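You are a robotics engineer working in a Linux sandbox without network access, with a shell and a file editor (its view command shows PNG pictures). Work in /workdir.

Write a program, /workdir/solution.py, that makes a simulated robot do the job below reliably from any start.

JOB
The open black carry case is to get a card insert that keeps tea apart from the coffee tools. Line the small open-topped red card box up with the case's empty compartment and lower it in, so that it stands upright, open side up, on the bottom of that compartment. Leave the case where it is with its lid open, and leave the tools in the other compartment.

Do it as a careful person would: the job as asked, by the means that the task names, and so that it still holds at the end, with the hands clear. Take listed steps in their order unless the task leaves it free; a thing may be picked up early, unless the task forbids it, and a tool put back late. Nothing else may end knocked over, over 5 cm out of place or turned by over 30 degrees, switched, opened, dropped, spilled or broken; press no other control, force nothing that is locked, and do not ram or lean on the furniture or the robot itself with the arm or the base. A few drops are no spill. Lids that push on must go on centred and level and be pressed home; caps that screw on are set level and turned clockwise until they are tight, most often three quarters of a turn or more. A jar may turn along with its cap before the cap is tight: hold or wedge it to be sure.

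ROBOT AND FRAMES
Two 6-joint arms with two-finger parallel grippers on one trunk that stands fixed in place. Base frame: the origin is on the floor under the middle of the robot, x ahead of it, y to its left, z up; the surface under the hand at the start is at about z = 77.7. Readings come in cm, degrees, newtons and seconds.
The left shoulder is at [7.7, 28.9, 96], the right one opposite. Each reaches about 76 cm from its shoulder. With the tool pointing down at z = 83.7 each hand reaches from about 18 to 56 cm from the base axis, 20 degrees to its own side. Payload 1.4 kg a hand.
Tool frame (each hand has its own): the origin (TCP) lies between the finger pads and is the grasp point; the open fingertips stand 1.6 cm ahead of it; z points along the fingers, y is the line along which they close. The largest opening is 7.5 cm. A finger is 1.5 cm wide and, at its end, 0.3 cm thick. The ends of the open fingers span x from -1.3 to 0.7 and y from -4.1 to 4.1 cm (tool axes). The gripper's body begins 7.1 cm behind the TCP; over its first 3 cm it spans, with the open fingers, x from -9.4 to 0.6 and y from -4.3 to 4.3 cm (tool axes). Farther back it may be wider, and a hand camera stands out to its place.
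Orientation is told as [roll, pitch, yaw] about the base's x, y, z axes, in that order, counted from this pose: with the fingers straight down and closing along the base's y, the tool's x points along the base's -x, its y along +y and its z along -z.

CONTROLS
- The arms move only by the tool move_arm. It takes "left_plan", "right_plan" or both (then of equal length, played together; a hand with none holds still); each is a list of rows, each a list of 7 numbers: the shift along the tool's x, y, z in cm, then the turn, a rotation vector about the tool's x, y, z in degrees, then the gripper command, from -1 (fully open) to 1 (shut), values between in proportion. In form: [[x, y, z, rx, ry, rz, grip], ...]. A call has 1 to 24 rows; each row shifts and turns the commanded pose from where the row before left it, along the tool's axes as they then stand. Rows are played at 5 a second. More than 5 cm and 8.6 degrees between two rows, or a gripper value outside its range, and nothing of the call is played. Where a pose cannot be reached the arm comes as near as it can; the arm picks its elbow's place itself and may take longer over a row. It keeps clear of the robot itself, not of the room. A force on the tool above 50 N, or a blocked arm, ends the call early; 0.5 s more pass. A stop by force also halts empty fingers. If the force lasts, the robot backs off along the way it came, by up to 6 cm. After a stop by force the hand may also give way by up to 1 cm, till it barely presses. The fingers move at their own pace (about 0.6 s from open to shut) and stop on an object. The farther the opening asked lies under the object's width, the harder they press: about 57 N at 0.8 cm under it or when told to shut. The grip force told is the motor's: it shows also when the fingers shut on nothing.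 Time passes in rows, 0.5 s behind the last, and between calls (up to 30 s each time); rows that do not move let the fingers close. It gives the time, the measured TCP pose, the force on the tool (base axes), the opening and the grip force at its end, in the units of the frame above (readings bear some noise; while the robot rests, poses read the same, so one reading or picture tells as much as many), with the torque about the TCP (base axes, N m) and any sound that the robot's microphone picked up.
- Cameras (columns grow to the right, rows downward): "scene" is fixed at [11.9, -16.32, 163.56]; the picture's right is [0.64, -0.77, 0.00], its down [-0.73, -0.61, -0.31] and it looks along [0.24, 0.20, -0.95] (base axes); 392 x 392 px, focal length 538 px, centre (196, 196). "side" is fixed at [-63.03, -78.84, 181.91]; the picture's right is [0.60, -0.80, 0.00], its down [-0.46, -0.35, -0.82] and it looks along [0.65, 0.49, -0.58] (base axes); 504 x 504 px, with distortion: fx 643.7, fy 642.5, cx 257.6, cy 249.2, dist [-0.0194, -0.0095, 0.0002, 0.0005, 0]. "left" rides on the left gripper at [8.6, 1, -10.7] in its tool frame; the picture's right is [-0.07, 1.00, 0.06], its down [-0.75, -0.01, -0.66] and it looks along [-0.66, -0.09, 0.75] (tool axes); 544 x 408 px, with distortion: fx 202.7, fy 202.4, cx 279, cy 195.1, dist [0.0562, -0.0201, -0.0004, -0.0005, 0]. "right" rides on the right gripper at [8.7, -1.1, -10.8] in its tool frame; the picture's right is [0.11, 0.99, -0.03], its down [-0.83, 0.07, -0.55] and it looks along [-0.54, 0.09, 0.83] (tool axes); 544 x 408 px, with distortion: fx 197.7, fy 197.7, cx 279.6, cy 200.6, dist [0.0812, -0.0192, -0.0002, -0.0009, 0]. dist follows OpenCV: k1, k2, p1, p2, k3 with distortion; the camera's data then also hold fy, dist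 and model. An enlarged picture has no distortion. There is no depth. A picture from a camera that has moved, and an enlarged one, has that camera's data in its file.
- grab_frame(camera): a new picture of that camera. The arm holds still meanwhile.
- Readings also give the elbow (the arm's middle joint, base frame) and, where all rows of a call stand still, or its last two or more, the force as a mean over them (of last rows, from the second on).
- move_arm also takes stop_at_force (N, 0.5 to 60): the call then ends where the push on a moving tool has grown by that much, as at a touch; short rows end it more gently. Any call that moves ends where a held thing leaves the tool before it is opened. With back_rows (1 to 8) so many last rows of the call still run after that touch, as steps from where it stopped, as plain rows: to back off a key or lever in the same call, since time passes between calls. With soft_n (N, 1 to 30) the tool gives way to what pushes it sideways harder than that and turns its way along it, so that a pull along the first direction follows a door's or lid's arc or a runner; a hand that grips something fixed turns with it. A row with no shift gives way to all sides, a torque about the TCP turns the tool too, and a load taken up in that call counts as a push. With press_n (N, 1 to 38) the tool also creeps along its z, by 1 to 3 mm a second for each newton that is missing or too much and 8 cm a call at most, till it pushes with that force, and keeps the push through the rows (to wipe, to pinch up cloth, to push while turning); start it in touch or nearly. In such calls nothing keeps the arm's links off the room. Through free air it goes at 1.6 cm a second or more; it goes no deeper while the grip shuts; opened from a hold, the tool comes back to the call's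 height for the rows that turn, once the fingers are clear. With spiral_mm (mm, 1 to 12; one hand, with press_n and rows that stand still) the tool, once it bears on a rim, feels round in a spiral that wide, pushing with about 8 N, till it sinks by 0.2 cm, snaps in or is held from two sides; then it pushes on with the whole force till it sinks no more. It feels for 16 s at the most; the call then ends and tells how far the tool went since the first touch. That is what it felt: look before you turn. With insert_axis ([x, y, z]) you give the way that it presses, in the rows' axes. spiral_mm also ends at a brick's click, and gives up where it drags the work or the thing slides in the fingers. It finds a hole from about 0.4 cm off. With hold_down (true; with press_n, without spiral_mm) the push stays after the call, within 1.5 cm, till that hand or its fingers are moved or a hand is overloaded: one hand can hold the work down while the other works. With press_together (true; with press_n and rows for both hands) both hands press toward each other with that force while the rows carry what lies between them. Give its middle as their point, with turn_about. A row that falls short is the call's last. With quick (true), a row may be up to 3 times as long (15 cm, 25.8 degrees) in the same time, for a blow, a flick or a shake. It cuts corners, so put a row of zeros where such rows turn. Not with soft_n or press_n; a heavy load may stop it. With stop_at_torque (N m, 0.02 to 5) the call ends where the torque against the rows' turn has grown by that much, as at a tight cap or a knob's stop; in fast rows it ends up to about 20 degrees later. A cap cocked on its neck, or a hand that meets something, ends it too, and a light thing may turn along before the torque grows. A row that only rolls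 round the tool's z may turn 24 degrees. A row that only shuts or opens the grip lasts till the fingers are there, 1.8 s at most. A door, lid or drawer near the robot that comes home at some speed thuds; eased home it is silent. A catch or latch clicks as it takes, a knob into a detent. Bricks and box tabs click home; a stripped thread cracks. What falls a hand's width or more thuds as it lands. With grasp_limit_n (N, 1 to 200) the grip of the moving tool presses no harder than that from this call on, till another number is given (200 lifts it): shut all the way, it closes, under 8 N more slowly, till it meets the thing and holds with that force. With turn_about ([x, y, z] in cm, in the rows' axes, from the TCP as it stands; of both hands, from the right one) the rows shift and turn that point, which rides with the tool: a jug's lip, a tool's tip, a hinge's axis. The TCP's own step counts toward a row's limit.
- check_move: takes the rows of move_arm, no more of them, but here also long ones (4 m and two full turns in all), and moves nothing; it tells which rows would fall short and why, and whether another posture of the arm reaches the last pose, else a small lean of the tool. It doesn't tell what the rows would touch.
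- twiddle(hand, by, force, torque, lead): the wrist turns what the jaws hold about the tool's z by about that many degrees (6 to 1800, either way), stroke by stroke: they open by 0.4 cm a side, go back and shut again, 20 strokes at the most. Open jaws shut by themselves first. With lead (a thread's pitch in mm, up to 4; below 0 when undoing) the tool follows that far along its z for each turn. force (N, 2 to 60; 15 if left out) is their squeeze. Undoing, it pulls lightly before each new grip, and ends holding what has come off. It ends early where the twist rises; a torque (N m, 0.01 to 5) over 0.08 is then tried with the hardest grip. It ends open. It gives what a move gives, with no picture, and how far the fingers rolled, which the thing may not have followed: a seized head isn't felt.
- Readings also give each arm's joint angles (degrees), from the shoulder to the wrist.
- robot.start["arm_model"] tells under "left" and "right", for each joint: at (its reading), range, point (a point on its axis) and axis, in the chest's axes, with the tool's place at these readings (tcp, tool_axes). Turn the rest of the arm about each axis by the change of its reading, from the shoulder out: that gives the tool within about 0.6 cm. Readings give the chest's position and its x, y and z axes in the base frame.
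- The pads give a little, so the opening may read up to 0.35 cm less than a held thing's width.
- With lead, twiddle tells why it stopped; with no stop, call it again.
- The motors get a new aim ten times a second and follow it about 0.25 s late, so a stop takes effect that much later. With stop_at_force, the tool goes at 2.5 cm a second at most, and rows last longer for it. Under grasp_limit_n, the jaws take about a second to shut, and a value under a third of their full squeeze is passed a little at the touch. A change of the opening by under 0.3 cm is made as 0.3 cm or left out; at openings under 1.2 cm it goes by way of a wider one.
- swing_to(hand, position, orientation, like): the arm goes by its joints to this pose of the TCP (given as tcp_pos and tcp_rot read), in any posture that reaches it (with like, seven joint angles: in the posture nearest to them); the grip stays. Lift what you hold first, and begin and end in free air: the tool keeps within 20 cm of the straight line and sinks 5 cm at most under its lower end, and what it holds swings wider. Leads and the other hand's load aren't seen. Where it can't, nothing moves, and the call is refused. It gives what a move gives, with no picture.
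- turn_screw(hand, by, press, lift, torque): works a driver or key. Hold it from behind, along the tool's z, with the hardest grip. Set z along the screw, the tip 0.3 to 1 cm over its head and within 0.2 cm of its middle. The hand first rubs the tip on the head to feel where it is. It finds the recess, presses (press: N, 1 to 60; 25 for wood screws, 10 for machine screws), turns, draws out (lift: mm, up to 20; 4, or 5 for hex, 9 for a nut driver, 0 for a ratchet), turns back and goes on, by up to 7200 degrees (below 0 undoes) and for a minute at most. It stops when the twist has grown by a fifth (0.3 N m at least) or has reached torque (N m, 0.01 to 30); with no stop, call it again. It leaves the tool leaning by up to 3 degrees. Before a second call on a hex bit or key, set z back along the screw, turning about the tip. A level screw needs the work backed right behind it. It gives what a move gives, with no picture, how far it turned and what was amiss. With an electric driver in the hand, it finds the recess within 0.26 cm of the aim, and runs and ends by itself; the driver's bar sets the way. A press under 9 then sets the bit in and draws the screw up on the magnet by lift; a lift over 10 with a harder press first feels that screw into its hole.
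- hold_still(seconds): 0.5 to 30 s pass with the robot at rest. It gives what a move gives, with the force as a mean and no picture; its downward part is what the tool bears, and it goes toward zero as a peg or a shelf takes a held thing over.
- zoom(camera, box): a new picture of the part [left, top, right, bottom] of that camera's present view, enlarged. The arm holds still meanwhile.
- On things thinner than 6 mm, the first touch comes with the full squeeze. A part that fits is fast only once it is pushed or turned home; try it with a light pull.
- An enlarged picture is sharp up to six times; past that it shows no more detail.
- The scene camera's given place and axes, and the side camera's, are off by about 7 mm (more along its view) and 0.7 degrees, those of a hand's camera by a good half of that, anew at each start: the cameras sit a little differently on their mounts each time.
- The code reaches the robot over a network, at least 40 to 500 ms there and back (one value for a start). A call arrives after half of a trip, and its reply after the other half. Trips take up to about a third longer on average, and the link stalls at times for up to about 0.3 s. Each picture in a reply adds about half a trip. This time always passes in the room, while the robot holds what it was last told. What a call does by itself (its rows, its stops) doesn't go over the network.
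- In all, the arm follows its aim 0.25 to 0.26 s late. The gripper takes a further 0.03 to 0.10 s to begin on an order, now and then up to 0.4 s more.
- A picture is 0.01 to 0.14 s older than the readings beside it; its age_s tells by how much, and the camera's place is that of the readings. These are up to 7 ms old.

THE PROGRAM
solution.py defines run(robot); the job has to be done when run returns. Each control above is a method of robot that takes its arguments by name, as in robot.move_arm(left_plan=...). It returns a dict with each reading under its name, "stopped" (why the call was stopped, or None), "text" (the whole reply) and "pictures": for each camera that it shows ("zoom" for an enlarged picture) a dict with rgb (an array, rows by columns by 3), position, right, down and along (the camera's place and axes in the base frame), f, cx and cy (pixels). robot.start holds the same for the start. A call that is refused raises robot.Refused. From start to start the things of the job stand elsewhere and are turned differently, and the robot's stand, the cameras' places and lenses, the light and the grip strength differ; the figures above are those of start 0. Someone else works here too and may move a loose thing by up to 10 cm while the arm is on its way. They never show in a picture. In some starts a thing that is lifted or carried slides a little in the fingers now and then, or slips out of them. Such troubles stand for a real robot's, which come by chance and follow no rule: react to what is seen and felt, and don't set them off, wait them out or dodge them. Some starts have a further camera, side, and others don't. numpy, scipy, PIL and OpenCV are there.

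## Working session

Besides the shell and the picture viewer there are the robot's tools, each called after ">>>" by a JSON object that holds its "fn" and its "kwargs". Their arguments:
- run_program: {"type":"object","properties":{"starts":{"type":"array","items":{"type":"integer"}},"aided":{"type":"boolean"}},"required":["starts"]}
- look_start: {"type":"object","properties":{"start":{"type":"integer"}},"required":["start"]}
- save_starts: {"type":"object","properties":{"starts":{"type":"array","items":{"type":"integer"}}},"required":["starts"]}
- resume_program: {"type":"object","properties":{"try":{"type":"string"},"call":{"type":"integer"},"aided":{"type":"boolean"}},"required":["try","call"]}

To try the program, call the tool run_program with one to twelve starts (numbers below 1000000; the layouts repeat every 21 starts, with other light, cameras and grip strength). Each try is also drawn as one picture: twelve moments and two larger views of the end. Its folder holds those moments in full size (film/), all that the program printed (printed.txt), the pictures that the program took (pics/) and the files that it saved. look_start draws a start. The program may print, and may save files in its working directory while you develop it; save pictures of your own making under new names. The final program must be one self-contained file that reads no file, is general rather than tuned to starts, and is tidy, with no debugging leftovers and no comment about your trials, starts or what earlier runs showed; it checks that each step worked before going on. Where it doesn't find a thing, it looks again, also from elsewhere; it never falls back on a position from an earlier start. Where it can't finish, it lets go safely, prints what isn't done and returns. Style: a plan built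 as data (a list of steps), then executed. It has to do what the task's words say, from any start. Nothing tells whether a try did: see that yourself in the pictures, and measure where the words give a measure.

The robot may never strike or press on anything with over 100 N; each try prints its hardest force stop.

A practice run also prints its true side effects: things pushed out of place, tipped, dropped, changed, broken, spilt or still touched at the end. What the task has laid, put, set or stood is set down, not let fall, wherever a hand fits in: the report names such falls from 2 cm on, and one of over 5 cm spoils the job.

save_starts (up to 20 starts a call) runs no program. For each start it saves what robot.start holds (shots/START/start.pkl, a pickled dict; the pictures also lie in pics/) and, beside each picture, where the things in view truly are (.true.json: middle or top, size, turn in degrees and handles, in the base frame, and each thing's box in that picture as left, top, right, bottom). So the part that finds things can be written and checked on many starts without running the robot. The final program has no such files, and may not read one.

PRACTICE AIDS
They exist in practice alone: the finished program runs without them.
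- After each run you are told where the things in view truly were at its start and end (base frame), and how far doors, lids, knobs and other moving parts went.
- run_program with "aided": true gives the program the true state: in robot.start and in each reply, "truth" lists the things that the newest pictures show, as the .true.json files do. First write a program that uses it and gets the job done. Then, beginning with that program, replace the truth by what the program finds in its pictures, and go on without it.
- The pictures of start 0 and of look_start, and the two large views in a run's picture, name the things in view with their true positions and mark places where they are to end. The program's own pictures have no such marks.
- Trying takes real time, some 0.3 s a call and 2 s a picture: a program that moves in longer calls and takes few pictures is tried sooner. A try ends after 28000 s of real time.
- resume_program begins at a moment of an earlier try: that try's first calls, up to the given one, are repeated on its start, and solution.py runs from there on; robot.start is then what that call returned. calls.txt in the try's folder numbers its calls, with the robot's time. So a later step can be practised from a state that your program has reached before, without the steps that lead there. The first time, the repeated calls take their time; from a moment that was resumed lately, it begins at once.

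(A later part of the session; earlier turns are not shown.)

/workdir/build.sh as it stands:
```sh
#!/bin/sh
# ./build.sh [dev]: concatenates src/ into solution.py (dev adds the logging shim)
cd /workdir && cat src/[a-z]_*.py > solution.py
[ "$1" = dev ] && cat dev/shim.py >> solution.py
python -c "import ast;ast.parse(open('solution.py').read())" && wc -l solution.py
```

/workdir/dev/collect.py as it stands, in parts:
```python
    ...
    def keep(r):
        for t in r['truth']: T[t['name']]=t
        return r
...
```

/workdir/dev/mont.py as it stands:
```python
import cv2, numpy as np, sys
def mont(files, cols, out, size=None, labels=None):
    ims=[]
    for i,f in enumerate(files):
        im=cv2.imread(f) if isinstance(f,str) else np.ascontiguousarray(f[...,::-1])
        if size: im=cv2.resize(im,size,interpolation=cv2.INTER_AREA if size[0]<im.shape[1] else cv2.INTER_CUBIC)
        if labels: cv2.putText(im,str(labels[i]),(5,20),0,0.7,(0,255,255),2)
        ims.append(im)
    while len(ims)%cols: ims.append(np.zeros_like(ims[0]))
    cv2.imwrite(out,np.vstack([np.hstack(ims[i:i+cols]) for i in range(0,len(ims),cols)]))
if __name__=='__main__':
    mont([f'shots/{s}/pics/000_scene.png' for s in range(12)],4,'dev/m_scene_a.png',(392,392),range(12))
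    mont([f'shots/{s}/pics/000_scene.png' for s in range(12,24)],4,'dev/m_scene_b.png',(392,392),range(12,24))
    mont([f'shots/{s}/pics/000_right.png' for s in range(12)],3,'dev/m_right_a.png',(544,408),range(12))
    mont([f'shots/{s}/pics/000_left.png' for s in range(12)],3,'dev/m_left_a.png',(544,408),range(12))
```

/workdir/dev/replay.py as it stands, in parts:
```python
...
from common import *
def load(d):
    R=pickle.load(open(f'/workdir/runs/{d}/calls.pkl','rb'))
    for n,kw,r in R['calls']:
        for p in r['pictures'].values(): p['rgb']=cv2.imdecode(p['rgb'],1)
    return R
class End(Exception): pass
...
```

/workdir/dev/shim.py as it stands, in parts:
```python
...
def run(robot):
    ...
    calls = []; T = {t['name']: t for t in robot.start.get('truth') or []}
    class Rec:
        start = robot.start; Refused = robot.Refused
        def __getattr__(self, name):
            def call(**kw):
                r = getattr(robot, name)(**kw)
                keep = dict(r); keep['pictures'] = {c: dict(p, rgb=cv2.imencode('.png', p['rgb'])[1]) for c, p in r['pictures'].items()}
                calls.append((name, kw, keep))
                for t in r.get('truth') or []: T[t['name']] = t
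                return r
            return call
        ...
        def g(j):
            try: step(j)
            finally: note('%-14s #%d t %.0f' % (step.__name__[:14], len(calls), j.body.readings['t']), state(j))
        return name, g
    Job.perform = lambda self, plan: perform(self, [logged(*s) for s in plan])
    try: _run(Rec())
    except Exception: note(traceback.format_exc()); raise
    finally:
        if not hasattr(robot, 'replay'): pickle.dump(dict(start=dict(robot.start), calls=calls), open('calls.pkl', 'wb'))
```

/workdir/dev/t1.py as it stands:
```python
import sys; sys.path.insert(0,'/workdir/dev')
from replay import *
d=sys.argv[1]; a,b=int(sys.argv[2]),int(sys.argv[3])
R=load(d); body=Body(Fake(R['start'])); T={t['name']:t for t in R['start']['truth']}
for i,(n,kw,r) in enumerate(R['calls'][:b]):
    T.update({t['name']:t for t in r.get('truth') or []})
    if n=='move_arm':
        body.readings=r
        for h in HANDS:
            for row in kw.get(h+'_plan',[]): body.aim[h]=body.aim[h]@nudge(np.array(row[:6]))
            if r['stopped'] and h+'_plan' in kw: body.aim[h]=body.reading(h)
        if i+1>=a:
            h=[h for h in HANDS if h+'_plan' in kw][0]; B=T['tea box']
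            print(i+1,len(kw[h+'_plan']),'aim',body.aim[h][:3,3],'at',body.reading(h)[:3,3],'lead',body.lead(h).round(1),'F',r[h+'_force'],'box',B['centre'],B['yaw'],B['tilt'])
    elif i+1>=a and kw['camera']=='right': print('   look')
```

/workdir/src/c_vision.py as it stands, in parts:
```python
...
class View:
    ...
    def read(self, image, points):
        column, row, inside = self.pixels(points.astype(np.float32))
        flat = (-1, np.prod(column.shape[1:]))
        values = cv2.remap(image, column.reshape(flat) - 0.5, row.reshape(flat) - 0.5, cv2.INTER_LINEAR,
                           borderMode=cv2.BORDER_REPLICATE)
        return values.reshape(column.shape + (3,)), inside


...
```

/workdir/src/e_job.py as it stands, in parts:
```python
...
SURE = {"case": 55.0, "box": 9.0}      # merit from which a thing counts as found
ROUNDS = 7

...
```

View /workdir/dev/o.png

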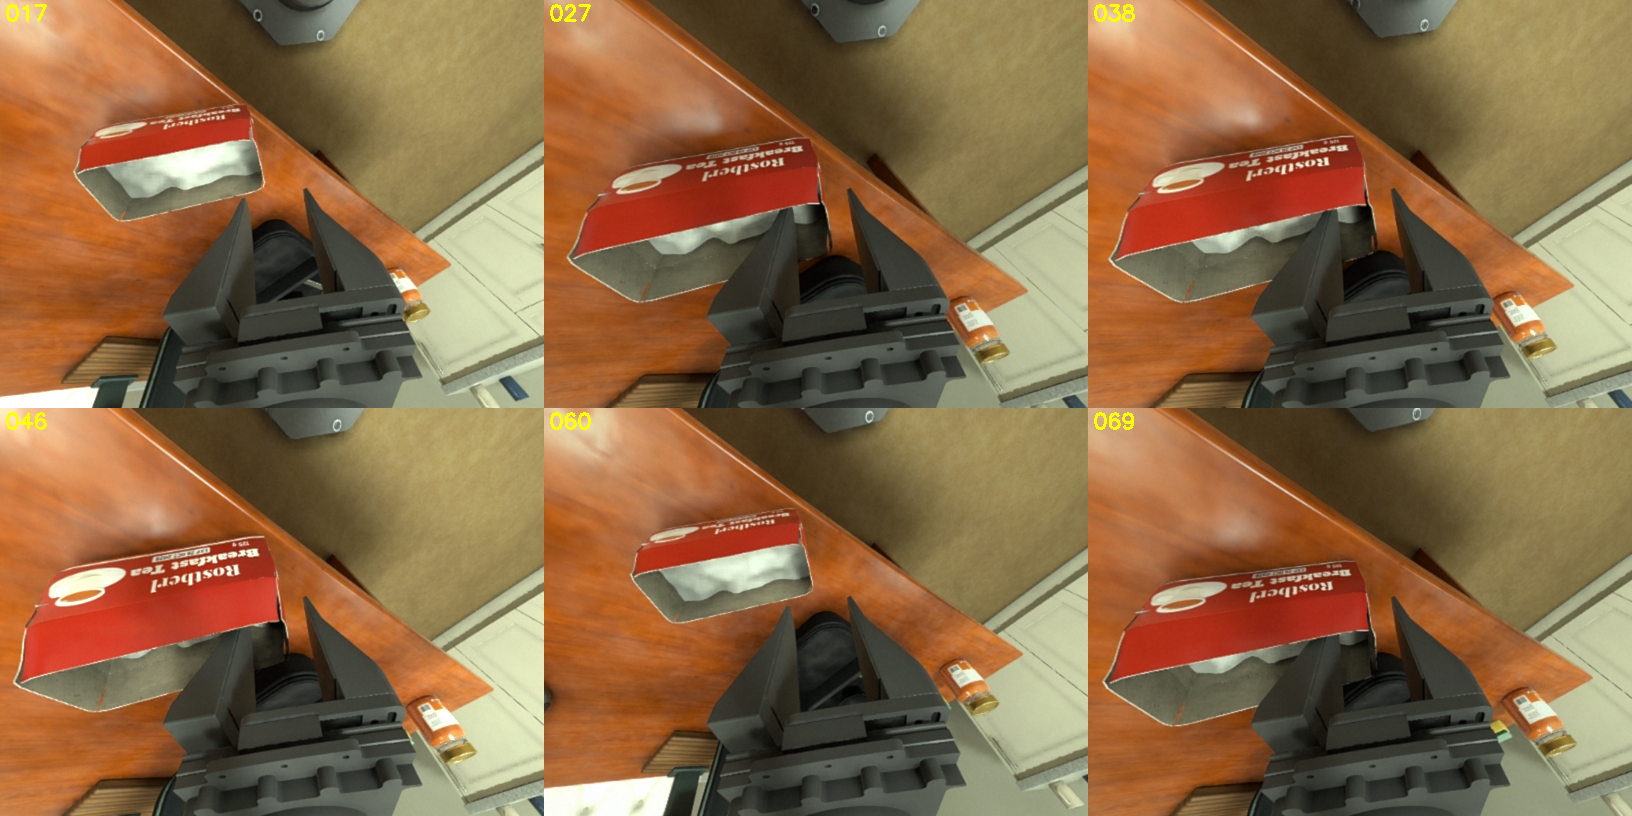

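```bash
cd /workdir && for k in 35 63 60 44; do echo == $k; cut -c1-200 runs/010_start$k/log.txt | grep  "grasp\|reach_over\|pinch_wall\|>>"; done; python - <<'E'
import sys; sys.path.insert(0,'dev')
from mont import mont
import glob,cv2
d='runs/010_start27/pics/'
ims=[cv2.imread(d+f)[...,::-1] for f in ('037_scene.png','045_scene.png','039_right.png','047_right.png')]
mont(ims,2,'dev/o.png',(700,600))
E
```

```text
== 35
     grasp left 1.6 [-6.38  0.    6.76] lean 31 to [ 7.46 -0.    0.79]
reach_over_box #11 t 19 true [-21.54 -19.55   3.8 ] yaw -38 tilt 0 foot 0.0 | err [-0.11 -0.29 -0.09] 1.0 tilt 0 | l w 4.00 F [-2.8, 3.7, 0.9] grip [ 6.61 -0.12 13.69] j [ 0.2  0.7 -0.6  1.9 -3.1  0.9
pinch_wall     #16 t 24 true [-22.31 -25.62   3.8 ] yaw -38 tilt 0 foot 0.0 | err [ 0.67  5.78 -0.09] 1.0 tilt 0 | l w 4.00 F [-0.3, 0.9, 2.4] grip [6.42 0.04 6.74] j [ 0.2  0.7 -0.6  1.9 -3.1  0.9]
>> Could not pinch a wall of the box: the box is not where it was.
     grasp left 1.6 [-6.39  0.    6.77] lean 31 to [ 7.47 -0.    0.79]
reach_over_box #28 t 48 true [-22.31 -25.62   3.8 ] yaw -38 tilt 0 foot 0.0 | err [-0.1  -0.29 -0.1 ] 0.6 tilt 0 | l w 4.00 F [-3.0, 5.3, 1.0] grip [ 6.44 -0.12 13.44] j [ 0.1  1.1 -1.1  2.2 -3.2  0.8
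pinch_wall     #34 t 56 true [-22.43 -25.7    3.8 ] yaw -38 tilt 0 foot 0.0 | err [ 0.05 -0.34 -0.11] 0.2 tilt 0 | l w 0.27 F [-2.2, 2.6, 0.3] grip [6.41 0.35 6.44] j [ 0.1  1.1 -1.1  2.3 -3.1  1.1] r
>> Done: the box stands upright in the empty compartment.
== 63
     grasp right 0.3 [ 6.74 -0.15  7.18] lean 17 to [ 7.88 -0.    0.83]
reach_over_box #15 t 19 true [14.53 26.01  4.  ] yaw -49 tilt 0 foot 0.0 | err [ 0.35 -0.34  0.07] -0.5 tilt 0 | r w 4.02 F [-1.4, -1.5, 1.6] grip [-6.9   0.06 14.19] j [-0.6  0.2 -0.7 -0.1 -0.6 -1.9]
pinch_wall     #20 t 23 true [ 8.8  26.41  4.  ] yaw -51 tilt 0 foot 0.0 | err [ 6.08 -0.74  0.07] 1.5 tilt 0 | r w 4.02 F [0.1, 0.0, 2.3] grip [-6.67  0.09  7.2 ] j [-0.6  0.2 -0.7 -0.1 -0.6 -1.9]
>> Could not pinch a wall of the box: the box is not where it was.
     grasp right 2.3 [ 6.75 -0.15  7.2 ] lean 17 to [7.9  0.   0.83]
reach_over_box #32 t 45 true [ 8.8  26.41  4.  ] yaw -51 tilt 0 foot 0.0 | err [ 0.37 -0.21  0.03] -0.2 tilt 0 | r w 4.02 F [-1.5, -0.1, 0.1] grip [-6.99  0.01 14.22] j [-0.7  0.4 -0.7  0.1 -1.1 -1.8]
pinch_wall     #38 t 51 true [ 9.03 26.56  4.  ] yaw -50 tilt 0 foot 0.0 | err [ 0.03 -0.36  0.03] -0.5 tilt 0 | r w 0.23 F [-2.5, -1.4, 1.8] grip [-6.95  0.31  7.12] j [-0.9  0.1 -0.3 -0.3 -1.3 -1.8]
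>> Done: the box stands upright in the empty compartment.
== 60
     grasp left 0.3 [ 6.05 -0.15  6.35] lean 17 to [7.07 0.   0.74]
reach_over_box #15 t 22 true [-10.84 -25.27   3.6 ] yaw 34 tilt 0 foot 0.0 | err [ 0.13  0.26 -0.06] 0.7 tilt 0 | l w 4.00 F [-4.6, 5.7, -0.4] grip [ 5.68 -0.26 13.33] j [ 0.8 -0.1  0.1 -0.1 -0.8  0.3
pinch_wall     #20 t 26 true [ -1.92 -28.94   3.6 ] yaw 35 tilt 0 foot 0.0 | err [-8.79  3.93 -0.06] -0.3 tilt 0 | l w 4.00 F [-3.8, 5.7, 1.2] grip [ 6.17 -0.16  6.16] j [ 0.8 -0.1  0.1 -0.1 -0.8  0.3
>> Could not pinch a wall of the box: the box is not where it was.
     grasp right 10.1 [-6.06 -0.25  6.43] lean 9 to [ -6.39 -25.28   0.  ]
reach_over_box #37 t 54 true [ -1.92 -28.94   3.6 ] yaw 35 tilt 0 foot 0.0 | err [ 0.26  0.19 -0.09] 0.4 tilt 0 | r w 4.00 F [9.0, 3.7, -0.5] grip [ 6.25  0.07 13.79] j [-0.6  0.1 -0.  -1.1 -1.2  3.5]
pinch_wall     #43 t 61 true [ -2.2  -28.52   3.6 ] yaw 35 tilt 0 foot 0.0 | err [ 0.42 -0.14 -0.09] 0.6 tilt 0 | r w 0.21 F [-3.1, -1.1, 2.4] grip [6.19 0.28 6.35] j [-0.5  0.1 -0.3 -0.6 -1.4  3.8] r
>> Could not confirm the result: the box does not stand in the compartment yet.
     grasp left 0.6 [ 6.02 -0.1   6.29] lean 21 to [7.04 0.   0.74]
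reach_over_box #98 t 126 true [ -6.67 -25.99   3.6 ] yaw 72 tilt 0 foot 0.0 | err [ 0.12  0.41 -0.1 ] 0.6 tilt 0 | l w 4.00 F [5.0, -4.7, 1.6] grip [-5.77  0.09 13.38] j [ 1.5 -0.6  0.8  0.4 -0.5  0.7
pinch_wall     #104 t 133 true [ -6.77 -25.98   3.6 ] yaw 71 tilt 0 foot 0.0 | err [ 0.24  0.42 -0.1 ] 1.6 tilt 0 | l w 0.25 F [-4.1, 4.5, 1.0] grip [-5.98  0.33  6.13] j [ 1.7 -0.5  0.6  0.5 -0.4  0.
>> Done: the box stands upright in the empty compartment.
== 44
     grasp left 1.7 [-0.1   2.64  6.41] lean 22 to [ 7.16 -0.    0.75]
reach_over_box #11 t 19 true [38.97 -9.51  3.7 ] yaw 88 tilt 0 foot 0.0 | err [-5.99  0.15 -0.01] -0.0 tilt 0 | l w 4.01 F [-9.7, 10.6, -0.9] grip [ 0.17 -2.52 13.21] j [-0.2 -0.6 -1.1 -2.1  2.1  3. ]
>> Could not bring a hand over the box: the box is not where it was.
     grasp left 2.5 [ 6.11 -0.45  6.43] lean 17 to [7.15 0.   0.75]
reach_over_box #28 t 48 true [38.97 -9.51  3.7 ] yaw 88 tilt 0 foot 0.0 | err [-0.28 -0.15 -0.06] -0.0 tilt 0 | l w 4.01 F [-1.6, 2.2, -0.1] grip [ 6.05 -0.8  13.59] j [-0.5  0.2 -0.1 -4.6  0.9  1.9]
pinch_wall     #35 t 58 true [38.97 -9.51  3.6 ] yaw 88 tilt 0 foot -0.1 | err [-0.28 -0.15  0.04] -0.0 tilt 0 | l w 3.98 F [-4.0, 6.0, 10.3] grip [ 5.73 -0.83  7.78] j [-0.5  0.2 -0.1 -4.6  0.9  1.9]
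>> Could not pinch a wall of the box: something holds the left hand back.
     grasp left 3.3 [0.05 2.62 6.28] lean 36 to [7.12 0.   0.75]
reach_over_box #47 t 83 true [38.84 -9.58  3.7 ] yaw 88 tilt 0 foot 0.0 | err [-0.36 -0.19 -0.02] -0.1 tilt 0 | l w 4.01 F [0.3, 0.4, 1.5] grip [ 0.5  -2.39 13.21] j [-0.3 -0.3 -0.1 -1.8  1.9  1.8]
pinch_wall     #64 t 100 true [39.6  -9.47  4.1 ] yaw 88 tilt 9 foot 0.0 | err [-1.12 -0.18 -0.43] -1.0 tilt 0 | l w 0.24 F [2.8, -2.7, 3.1] grip [-0.63 -2.7   7.03] j [-0.8 -0.4  1.1 -2.5  1.8  3. ] 
>> Done: the box stands upright in the empty compartment.
```

View /workdir/dev/o.png

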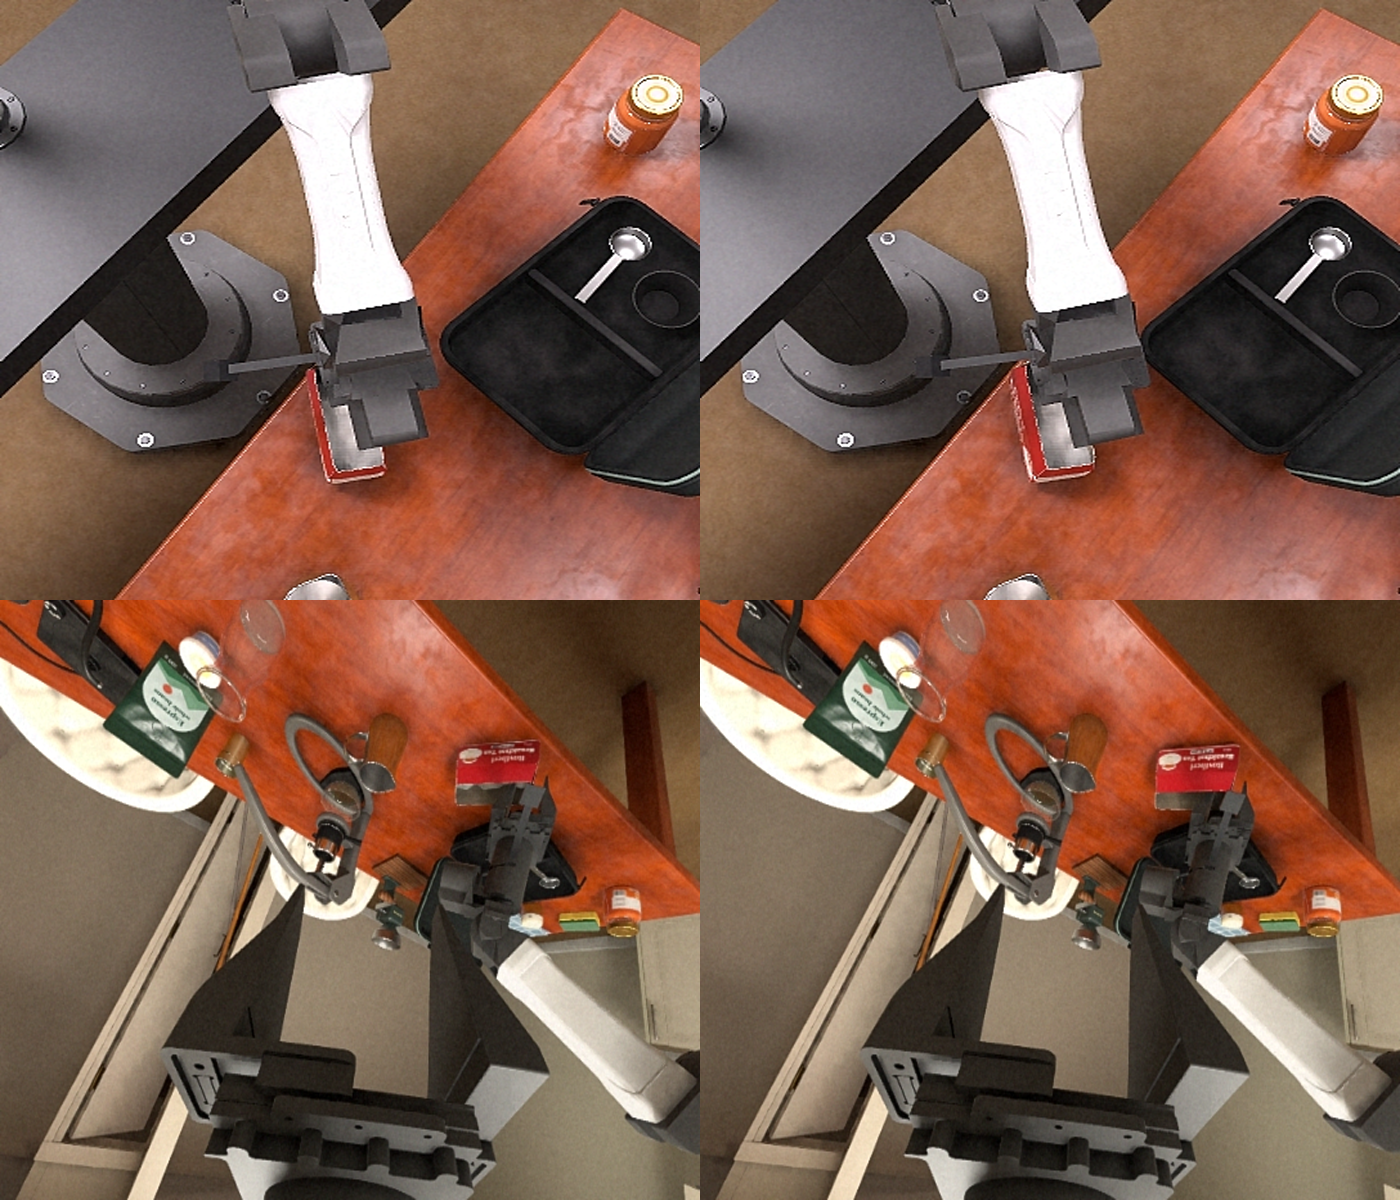

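```bash
cd /workdir
cut -c1-230 runs/010_start62/log.txt | grep -v "search\|find_empty\|raise_hands\|shine"; echo; cut -c1-230 runs/010_start44/log.txt | grep -v "search\|find_empty\|raise_hands\|shine" | sed -n '14,32p'
```

```text
survey         #5 t 5 true [-27.64  11.98   3.6 ] yaw -74 tilt 0 foot 0.0 | err [ 0.03 -0.15  0.  ] 0.1 tilt 0
     grasp right 5.9 [-6.08  0.1   6.54] lean 41 to [ 7.11 -0.    0.75]
     gap 3.5
     obs c 119/0 b 20/0
     obs c 114/0 b 22/0
reach_over_box #16 t 24 true [-27.64  11.98   3.6 ] yaw -74 tilt 0 foot 0.0 | err [ 0.26 -0.08  0.08] -0.1 tilt 0 | r w 4.00 F [-0.1, -1.6, 0.5] grip [ 6.13 -0.27 13.6 ] j [-0.2 -1.3  1.8 -4.  -0.4 -1.4]
     obs c 102/0 b 4/12
pinch_wall     #22 t 32 true [-27.33  12.03   3.6 ] yaw -74 tilt 0 foot 0.0 | err [-0.07 -0.14  0.08] -0.1 tilt 1 | r w 0.17 F [-1.3, 0.3, 1.6] grip [ 5.98 -0.03  6.36] j [-0.3 -1.4  1.7 -3.8 -0.2 -1.7] rot [ 0. -0.  0.]
     obs c 107/0 b 7/2
lift_box       #27 t 35 true [-27.36  12.44   7.3 ] yaw -74 tilt 1 foot 3.6 | err [ 0.28 -0.09  0.35] -1.0 tilt 1 | r w 0.15 F [0.9, 0.0, -3.2] grip [5.83 0.1  6.24] j [-0.  -1.5  2.  -3.9  0.  -1.5] rot [-1. -1.  0.]
     gap 2.7
carry_box      #29 t 44 true [ 5.91  1.29 10.6 ] yaw 0 tilt 1 foot 6.8 | err [ 0.49 -0.63  0.81] -0.6 tilt 2 | r w 0.15 F [-12.8, -9.6, -2.0] grip [5.83 0.1  6.24] j [-0.  -1.5  2.  -3.9  0.  -1.5] rot [-1. -1.  0.]
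     obs c 82/0 b 23/0
     obs c 85/0 b 29/0
line_up_box    #43 t 56 true [6.49 1.09 8.9 ] yaw 0 tilt 2 foot 5.1 | err [-0.21 -0.27 -0.1 ] -0.0 tilt 3 | r w 0.15 F [-8.8, -6.4, -2.8] grip [5.87 0.21 6.17] j [-0.5 -1.   2.8 -2.7  0.1 -3.7] rot [-0. -2.  1.]
>> Could not line the box up: something holds the right hand back.
     gap 3.7
survey         #50 t 67 true [7.01 1.2  4.4 ] yaw -2 tilt 0 foot 0.8 | err [-0.4  -0.34 -0.62] 0.1 tilt 0
>> Done: the box stands upright in the empty compartment.

pinch_wall     #35 t 58 true [38.97 -9.51  3.6 ] yaw 88 tilt 0 foot -0.1 | err [-0.28 -0.15  0.04] -0.0 tilt 0 | l w 3.98 F [-4.0, 6.0, 10.3] grip [ 5.73 -0.83  7.78] j [-0.5  0.2 -0.1 -4.6  0.9  1.9]
>> Could not pinch a wall of the box: something holds the left hand back.
     gap 4.7
survey         #41 t 69 true [38.84 -9.58  3.7 ] yaw 88 tilt 0 foot 0.0 | err [-0.41 -0.36 -0.02] 0.4 tilt 0
     grasp left 3.3 [0.05 2.62 6.28] lean 36 to [7.12 0.   0.75]
     gap 4.4
     obs c 47/0 b 32/2
reach_over_box #47 t 83 true [38.84 -9.58  3.7 ] yaw 88 tilt 0 foot 0.0 | err [-0.36 -0.19 -0.02] -0.1 tilt 0 | l w 4.01 F [0.3, 0.4, 1.5] grip [ 0.5  -2.39 13.21] j [-0.3 -0.3 -0.1 -1.8  1.9  1.8]
     obs c 42/0 b 13/1
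     obs c 45/0 b 16/1
pinch_wall     #64 t 100 true [39.6  -9.47  4.1 ] yaw 88 tilt 9 foot 0.0 | err [-1.12 -0.18 -0.43] -1.0 tilt 0 | l w 0.24 F [2.8, -2.7, 3.1] grip [-0.63 -2.7   7.03] j [-0.8 -0.4  1.1 -2.5  1.8  3. ] rot [0. 2. 0.]
     obs c 46/0 b 11/0
lift_box       #69 t 103 true [39.55 -9.25  8.2 ] yaw 89 tilt 10 foot 4.0 | err [-0.4  -0.21 -0.15] 0.0 tilt 6 | l w 0.24 F [10.7, -11.8, -2.5] grip [-0.08 -2.81  6.67] j [-0.9 -0.3  1.  -2.5  1.2  2.8] rot [5. 3. 2.]
     gap 2.8
carry_box      #71 t 113 true [ 7.43 -1.26 11.2 ] yaw -1 tilt 1 foot 7.4 | err [-0.53  0.47 -0.76] 0.6 tilt 2 | l w 0.24 F [4.4, -2.6, -3.7] grip [-0.08 -2.81  6.67] j [-0.9 -0.3  1.  -2.5  1.2  2.8] rot [5. 3. 2.]
     obs c 68/0 b 11/9
     obs c 72/0 b 13/0
line_up_box    #81 t 119 true [ 7.32 -0.51 10.4 ] yaw 1 tilt 2 foot 6.6 | err [-0.27  0.36  0.15] -0.8 tilt 1 | l w 0.24 F [1.2, -0.6, -6.3] grip [-0.27 -2.72  6.41] j [-0.6 -2.   3.4 -6.3  2.1  2.1] rot [6. 3. 4.]
     obs c 68/0 b 13/9
```

View /workdir/runs/010_start62/film.png

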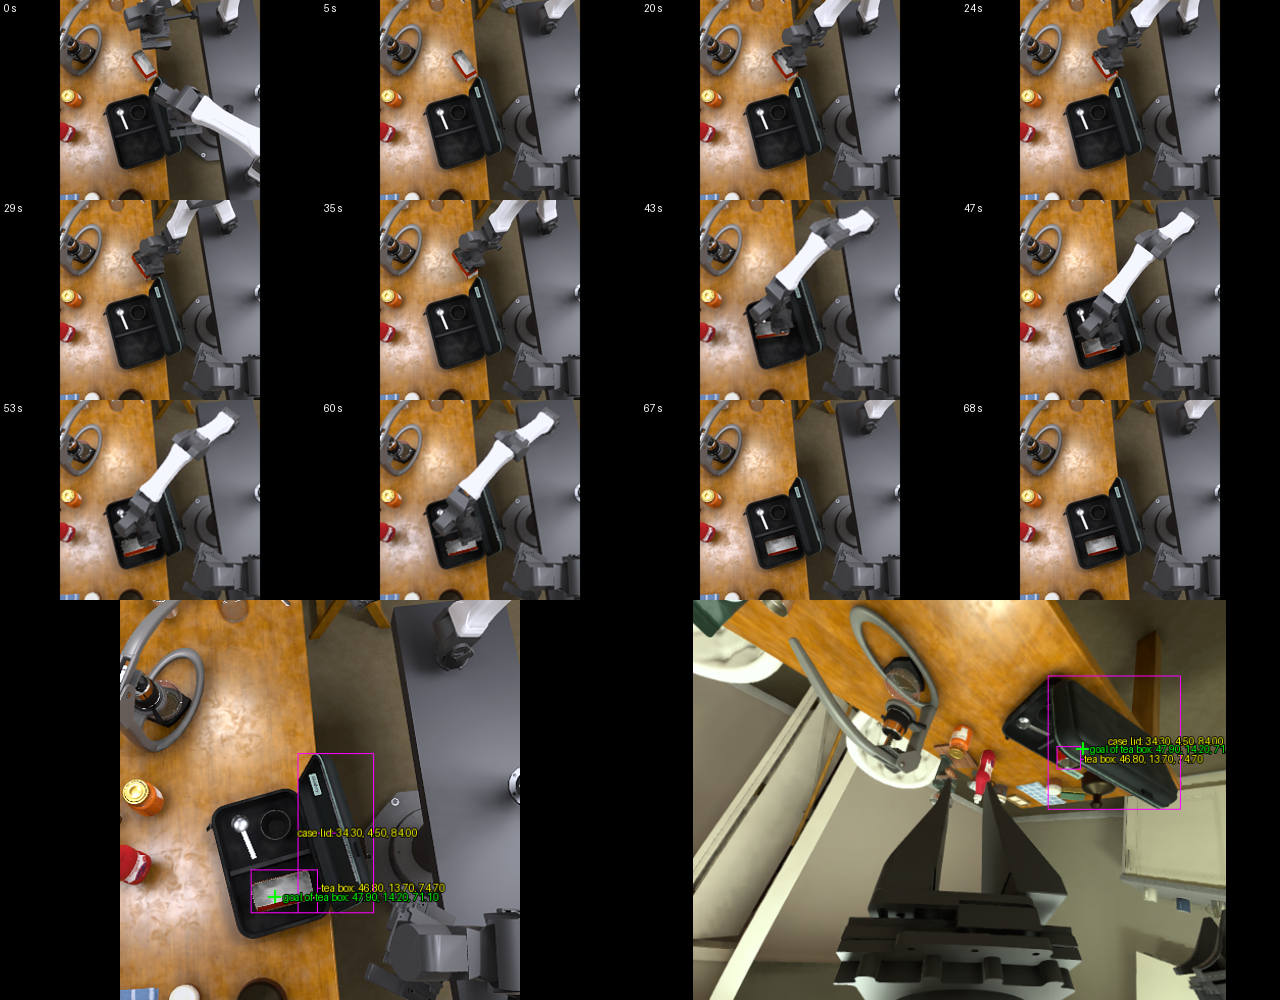

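```bash
cd /workdir && python - <<'E'
import re
s=open('dev/shim.py').read()
s=s.replace("keep = dict(r); keep['pictures'] = {c: dict(p, rgb=cv2.imencode('.png', p['rgb'])[1]) for c, p in r['pictures'].items()}\n                calls.append((name, kw, keep))","calls.append((name, kw, slim(r)))")
s=s.replace("    class Rec:","    def slim(r): return dict(r, pictures={c: dict(p, rgb=None) for c, p in r['pictures'].items()}, truth=[t for t in r.get('truth') or [] if t['name'] in ('tea box', 'carry case')])\n    class Rec:")
s=s.replace("start=dict(robot.start)","start=slim(robot.start)")
open('dev/shim.py','w').write(s)
s=open('dev/replay.py').read()
s=s.replace("""def load(d):
""","""def load(d,pics=True):
""").replace("""    for n,kw,r in R['calls']:
        for p in r['pictures'].values(): p['rgb']=cv2.imdecode(p['rgb'],1)
""","""    F={c:sorted(glob.glob(f'/workdir/runs/{d}/pics/*_{c}.png')) for c in ('scene','left','right','side')}
    for r in [R['start']]+[c[2] for c in R['calls']] if pics else []:
        for c,p in r['pictures'].items(): p['rgb']=cv2.imread(F[c].pop(0))[...,::-1]
""")
open('dev/replay.py','w').write(s)
E
sed -i 's/R=load(d); body/R=load(d,False); body/' dev/t1.py; sed -i 's/^ROUNDS = 7/ROUNDS = 3/' src/e_job.py; ./build.sh dev
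```

```text
1307 solution.py
```

>>> {"fn": "run_program", "kwargs": {"starts": [62,44,27,52], "aided": true}}

```text
start 62: the program ran to its end; ended at 85 s after 69 calls; force stops 0; side effects: none; picture: runs/011_start62/film.png
truly, at the start (base frame, cm): tea box middle [42.2, -22.3, 73.9], turned 116.0 degrees; carry case right compartment top [47.9, 14.2, 71.1], turned 100.0 degrees; case lid middle [34.3, 4.5, 84.0], turned to 105.0 degrees (shut 0.0, open 105.0); dosing funnel middle [47.2, -0.9, 72.6], turned 102.0 degrees; carry case middle [49.2, 7.0, 72.7], turned 100.0 degrees; press lever middle [68.8, -36.7, 93.2], turned to -0.0 degrees (shut 0.0, open 110.0); coffee scoop middle [54.1, 0.9, 72.2], turned 107.0 degrees; press piston middle [71.9, -30.6, 86.3], slid to -0.0 (shut -0.1, open 8.0); zip slider middle [61.6, -1.8, 74.5], slid to 21.62 (shut 0.0, open 21.6); brew cylinder middle [71.7, -31.0, 85.0], turned -117.0 degrees; filter basket middle [71.0, -28.7, 81.1], turned 115.0 degrees
truly, at the end (base frame, cm): tea box middle [48.2, 14.8, 74.7], turned -170.0 degrees; carry case right compartment top [47.9, 14.2, 71.1], turned 100.0 degrees; case lid middle [34.3, 4.5, 84.0], turned to 105.0 degrees (shut 0.0, open 105.0)
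truly, parts that move: case lid turns from 0 (shut) to 105 (open) degrees: 105 at the start, 105 to 105 on the way, 105 at the end; press lever turns from 0 (shut) to 110 (open) degrees: -0 at the start, -0 to -0 on the way, -0 at the end; press piston slides from -1 (shut) to 80 (open) mm: -0 at the start, -0 to -0 on the way, -0 at the end; zip slider slides from 0 (shut) to 216 (open) mm: 216.2 at the start, 216.2 to 216.2 on the way, 216.2 at the end; dial turns from 0 (shut) to 355 (open) degrees: 0 at the start, 0 to 0 on the way, 0 at the end; mill crank turns from 0 (shut) to 360 (open) degrees: -0 at the start, -0 to -0 on the way, -0 at the end
Done: the box stands upright in the empty compartment.

start 44: the program ran to its end; ended at 80 s after 65 calls; force stops 0; side effects: none; picture: runs/011_start44/film.png
truly, at the start (base frame, cm): tea box middle [43.3, -8.3, 74.5], turned 103.0 degrees; carry case right compartment top [45.3, 19.1, 71.5], turned -75.0 degrees; zip slider middle [30.0, 33.9, 75.0], slid to 21.98 (shut 0.0, open 22.0); carry case middle [43.4, 26.2, 73.2], turned -75.0 degrees; coffee scoop middle [37.8, 31.9, 72.5], turned -67.0 degrees; lid middle [56.4, -0.4, 80.2], turned 15.0 degrees; case lid middle [58.2, 30.2, 84.7], turned to 105.0 degrees (shut 0.0, open 105.0); dosing funnel middle [44.6, 34.4, 73.1], turned -72.0 degrees; orange marmalade jar middle [56.4, -0.4, 75.6], turned 15.0 degrees; press lever middle [69.4, -25.7, 94.1], turned to -0.0 degrees (shut 0.0, open 110.0)
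truly, at the end (base frame, cm): tea box middle [45.9, 19.2, 75.2], turned -165.0 degrees; carry case right compartment top [45.3, 19.1, 71.5], turned -75.0 degrees; zip slider middle [30.0, 33.9, 75.0], slid to 21.98 (shut 0.0, open 22.0); case lid middle [58.2, 30.2, 84.7], turned to 105.0 degrees (shut 0.0, open 105.0); coffee scoop middle [37.8, 31.9, 72.5], turned -67.0 degrees; dosing funnel middle [44.6, 34.4, 73.1], turned -72.0 degrees; carry case middle [43.4, 26.2, 73.2], turned -75.0 degrees
truly, parts that move: zip slider slides from 0 (shut) to 220 (open) mm: 219.8 at the start, 219.8 to 219.8 on the way, 219.8 at the end; case lid turns from 0 (shut) to 105 (open) degrees: 105 at the start, 105 to 105 on the way, 105 at the end; press lever turns from 0 (shut) to 110 (open) degrees: -0 at the start, -0 to -0 on the way, -0 at the end; press piston slides from -1 (shut) to 81 (open) mm: -0 at the start, -0 to -0 on the way, -0 at the end; mill crank turns from 0 (shut) to 360 (open) degrees: -0 at the start, -0 to -0 on the way, -0 at the end
Done: the box stands upright in the empty compartment.

start 27: the program ran to its end; ended at 115 s after 89 calls; force stops 0; side effects: tea box was dropped, not set down; picture: runs/011_start27/film.png
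truly, at the start (base frame, cm): tea box middle [42.1, -4.6, 73.6], turned -40.0 degrees; carry case right compartment top [54.5, 14.0, 70.7], turned -99.0 degrees; glass carafe middle [52.7, -46.0, 77.9], turned -123.0 degrees; zip slider middle [46.8, 33.5, 74.2], slid to 21.59 (shut 0.0, open 21.6); tamping mat middle [47.3, -65.1, 70.1], turned -98.0 degrees; coffee tamper middle [48.9, -66.9, 72.4], turned -88.0 degrees; coffee leveller middle [46.2, -70.7, 71.9], turned -88.0 degrees; lid middle [44.8, 46.8, 79.2], turned -98.0 degrees; long spoon middle [51.4, -59.9, 70.5], turned -37.0 degrees; coffee scoop middle [53.1, 28.6, 71.7], turned -92.0 degrees; carry case middle [55.6, 21.2, 72.4], turned -99.0 degrees; cream pot lid middle [64.3, -53.9, 73.5], turned -123.0 degrees; orange marmalade jar middle [44.8, 46.8, 74.8], turned -98.0 degrees; cream pot middle [64.3, -53.9, 71.8], turned -123.0 degrees; kettle lid middle [60.3, -75.2, 84.4], turned -140.0 degrees; dosing funnel middle [60.0, 28.0, 72.2], turned -97.0 degrees
truly, at the end (base frame, cm): tea box middle [42.0, -2.1, 73.6], turned -47.0 degrees; carry case right compartment top [54.5, 14.0, 70.7], turned -99.0 degrees; lid middle [44.8, 46.8, 79.2], turned -98.0 degrees; zip slider middle [46.8, 33.5, 74.2], slid to 21.59 (shut 0.0, open 21.6)
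truly, parts that move: zip slider slides from 0 (shut) to 216 (open) mm: 215.9 at the start, 215.9 to 215.9 on the way, 215.9 at the end; case lid turns from 0 (shut) to 105 (open) degrees: 105 at the start, 105 to 105 on the way, 105 at the end; press piston slides from -1 (shut) to 80 (open) mm: -0 at the start, -0 to -0 on the way, -0 at the end; press lever turns from 0 (shut) to 110 (open) degrees: -0 at the start, -0 to -0 on the way, -0 at the end; mill crank turns from 0 (shut) to 360 (open) degrees: -0 at the start, -0 to -0 on the way, -0 at the end
Could not pinch a wall of the box: the box is not where it was.
Could not pinch a wall of the box: the box is not where it was.
Could not pinch a wall of the box: the box is not where it was.
Not done: the box does not stand in the empty compartment.

start 52: the program ran to its end; ended at 75 s after 68 calls; force stops 0; side effects: none; picture: runs/011_start52/film.png
truly, at the start (base frame, cm): tea box middle [44.8, -19.9, 80.9], turned 147.0 degrees; carry case right compartment top [53.3, 2.7, 77.7], turned -82.0 degrees; zip slider middle [38.7, 20.7, 81.5], slid to 23.86 (shut 0.0, open 23.9); cast iron weight middle [42.8, -43.7, 84.1], turned 116.0 degrees; coffee scoop middle [46.9, 17.5, 78.9], turned -74.0 degrees; glass carafe middle [50.4, -58.3, 85.7], turned -48.0 degrees; carry case middle [52.1, 10.6, 79.5], turned -82.0 degrees; dosing funnel middle [54.5, 19.3, 79.6], turned -79.0 degrees; golden syrup bottle flip lid middle [41.3, 43.1, 93.7], turned to -0.0 degrees (shut 0.0, open 150.0); tamping mat middle [42.3, -77.7, 77.1], turned -102.0 degrees; golden syrup bottle middle [41.3, 43.0, 85.1], turned 147.0 degrees; long spoon middle [42.7, -71.6, 77.6], turned -52.0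 degrees; coffee tamper middle [44.0, -79.9, 79.3], turned -92.0 degrees; case lid middle [68.6, 13.0, 92.0], turned to 105.0 degrees (shut 0.0, open 105.0); coffee leveller middle [40.7, -84.0, 79.3], turned -92.0 degrees
truly, at the end (base frame, cm): tea box middle [53.2, 2.9, 81.7], turned -170.0 degrees; carry case right compartment top [53.3, 2.7, 77.7], turned -82.0 degrees; golden syrup bottle flip lid middle [41.3, 43.1, 93.7], turned to -0.0 degrees (shut 0.0, open 150.0); zip slider middle [38.7, 20.7, 81.5], slid to 23.86 (shut 0.0, open 23.9); golden syrup bottle middle [41.3, 43.0, 85.1], turned 147.0 degrees; cast iron weight middle [42.8, -43.7, 84.1], turned 116.0 degrees; coffee scoop middle [46.9, 17.5, 78.9], turned -74.0 degrees; press lever middle [68.4, -38.3, 102.2], turned to -0.0 degrees (shut 0.0, open 110.0); dosing funnel middle [54.5, 19.3, 79.6], turned -79.0 degrees
truly, parts that move: zip slider slides from 0 (shut) to 239 (open) mm: 238.6 at the start, 238.6 to 238.6 on the way, 238.6 at the end; golden syrup bottle flip lid turns from 0 (shut) to 150 (open) degrees: -0 at the start, -0 to -0 on the way, -0 at the end; case lid turns from 0 (shut) to 105 (open) degrees: 105 at the start, 105 to 105 on the way, 105 at the end; press lever turns from 0 (shut) to 110 (open) degrees: -0 at the start, -0 to -0 on the way, -0 at the end; press piston slides from -1 (shut) to 88 (open) mm: -0 at the start, -0 to -0 on the way, -0 at the end; mill crank turns from 0 (shut) to 360 (open) degrees: -0 at the start, -0 to -0 on the way, -0 at the end; dial turns from 0 (shut) to 355 (open) degrees: 0 at the start, 0 to 0 on the way, 0 at the end
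Done: the box stands upright in the empty compartment.
```

```bash
cd /workdir && ls -la runs/011_start27/; python dev/t1.py 011_start27 6 89 | cut -c1-200
```

```text
total 1340
drwxr-xr-x  4 agent agent    4096 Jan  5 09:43 .
drwxr-xr-x 51 agent agent    4096 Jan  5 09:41 ..
-rw-r--r--  1 agent agent    1766 Jan  1  1970 calls.txt
drwxr-xr-x  2 agent agent    4096 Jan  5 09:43 film
-rw-r--r--  1 agent agent 1277053 Jan  1  1970 film.png
-rw-r--r--  1 agent agent    3648 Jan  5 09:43 log.txt
drwxr-xr-x  2 agent agent    4096 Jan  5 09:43 pics
-rw-r--r--  1 agent agent     251 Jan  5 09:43 printed.txt
-rw-r--r--  1 agent agent   63013 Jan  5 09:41 solution.pyTraceback (most recent call last):
  File "/workdir/dev/t1.py", line 4, in <module>
    R=load(d,False); body=Body(Fake(R['start'])); T={t['name']:t for t in R['start']['truth']}
  File "/workdir/dev/replay.py", line 5, in load
    R=pickle.load(open(f'/workdir/runs/{d}/calls.pkl','rb'))
                  ~~~~^^^^^^^^^^^^^^^^^^^^^^^^^^^^^^^^^^^^^
FileNotFoundError: [Errno 2] No such file or directory: '/workdir/runs/011_start27/calls.pkl'
```

```bash
cd /workdir && cut -c1-230 runs/011_start27/log.txt | grep -v "search\|find_empty\|raise_hands\|shine\|gap"; python - <<'E'
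s=open('dev/shim.py').read()
s=s.replace("if not hasattr(robot, 'replay'): pickle","if type(robot).__name__ != 'Replay': pickle")
open('dev/shim.py','w').write(s)
import sys; sys.path.insert(0,'dev')
import glob,cv2,numpy as np
from mont import mont
# side views of the fingers from the side camera / other hand
ims=[]
for k in (0,1,2,3):
    im=cv2.imread(f'shots/{k}/pics/000_right.png')[...,::-1]; ims.append(np.uint8(255*(im/255)**0.6))
mont(ims,2,'dev/o.png',(816,612))
E
```

```text
survey         #5 t 5 true [27.59 -9.3   3.6 ] yaw -31 tilt 0 foot 0.0 | err [-0.2   0.2   0.05] -0.0 tilt 0
     grasp left 0.1 [-6.07 -0.25  6.45] lean 9 to [ 7.1  -0.    0.75]
     obs c 56/0 b 43/0
     obs c 68/0 b 41/0
reach_over_box #16 t 23 true [27.59 -9.3   3.6 ] yaw -31 tilt 0 foot 0.0 | err [-0.17  0.24  0.1 ] 0.3 tilt 0 | l w 4.00 F [2.7, -1.4, -1.1] grip [ 6.3  -0.05 13.45] j [ 1.9  0.4 -0.7  1.6  0.7 -1.1]
     obs c 66/0 b 26/0
     obs c 66/0 b 0/78
pinch_wall     #32 t 36 true [26.7  -8.12  5.1 ] yaw -32 tilt 19 foot 0.5 | err [ 0.31 -0.68 -1.4 ] 0.7 tilt 0 | l w 4.00 F [1.1, -0.7, -3.6] grip [6.28 0.3  6.31] j [ 1.6  0.3 -1.   2.   0.7 -0.9]
>> Could not pinch a wall of the box: the box is not where it was.
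survey         #38 t 46 true [ 27.34 -10.25   3.6 ] yaw -30 tilt 0 foot 0.0 | err [-0.18  0.15  0.07] 0.1 tilt 0
     grasp left 0.0 [-6.08 -0.25  6.46] lean 9 to [ 7.11 -0.    0.75]
     obs c 62/0 b 42/0
reach_over_box #44 t 58 true [ 27.34 -10.25   3.6 ] yaw -30 tilt 0 foot 0.0 | err [-0.18  0.24  0.09] 0.5 tilt 0 | l w 4.00 F [-2.9, 1.6, 0.3] grip [ 5.58 -0.06 13.69] j [ 2.5  0.6 -1.   2.   1.6 -0.4]
     obs c 60/0 b 27/0
     obs c 66/0 b 0/56
pinch_wall     #57 t 68 true [26.55 -9.77  4.  ] yaw -31 tilt 8 foot 0.0 | err [ 0.31 -0.01 -0.31] 0.5 tilt 0 | l w 4.00 F [-3.0, 2.2, 8.0] grip [6.   0.2  6.67] j [ 2.1  0.6 -1.1  2.2  1.4 -0.1]
>> Could not pinch a wall of the box: the box is not where it was.
survey         #63 t 78 true [ 26.19 -10.03   3.6 ] yaw -34 tilt 0 foot 0.0 | err [-0.05  0.14  0.1 ] 0.6 tilt 0
     grasp left 0.0 [-6.09 -0.25  6.47] lean 9 to [7.12 0.   0.75]
     obs c 66/0 b 42/0
reach_over_box #69 t 91 true [ 26.19 -10.03   3.6 ] yaw -34 tilt 0 foot 0.0 | err [-0.07  0.15  0.11] 0.5 tilt 0 | l w 4.00 F [-3.0, 2.9, -0.3] grip [ 5.69  0.47 13.66] j [ 1.9  0.5 -1.1  2.5  0.5 -1. ]
     obs c 65/0 b 30/0
     obs c 60/0 b 0/66
pinch_wall     #86 t 104 true [25.41 -9.54  4.  ] yaw -36 tilt 9 foot -0.1 | err [ 0.43 -0.12 -0.3 ] 1.1 tilt 0 | l w 4.00 F [3.3, -1.5, 10.4] grip [5.78 0.2  6.66] j [ 1.7  0.5 -1.4  2.7  0.9 -0.8]
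>> Could not pinch a wall of the box: the box is not where it was.
>> Not done: the box does not stand in the empty compartment.
```

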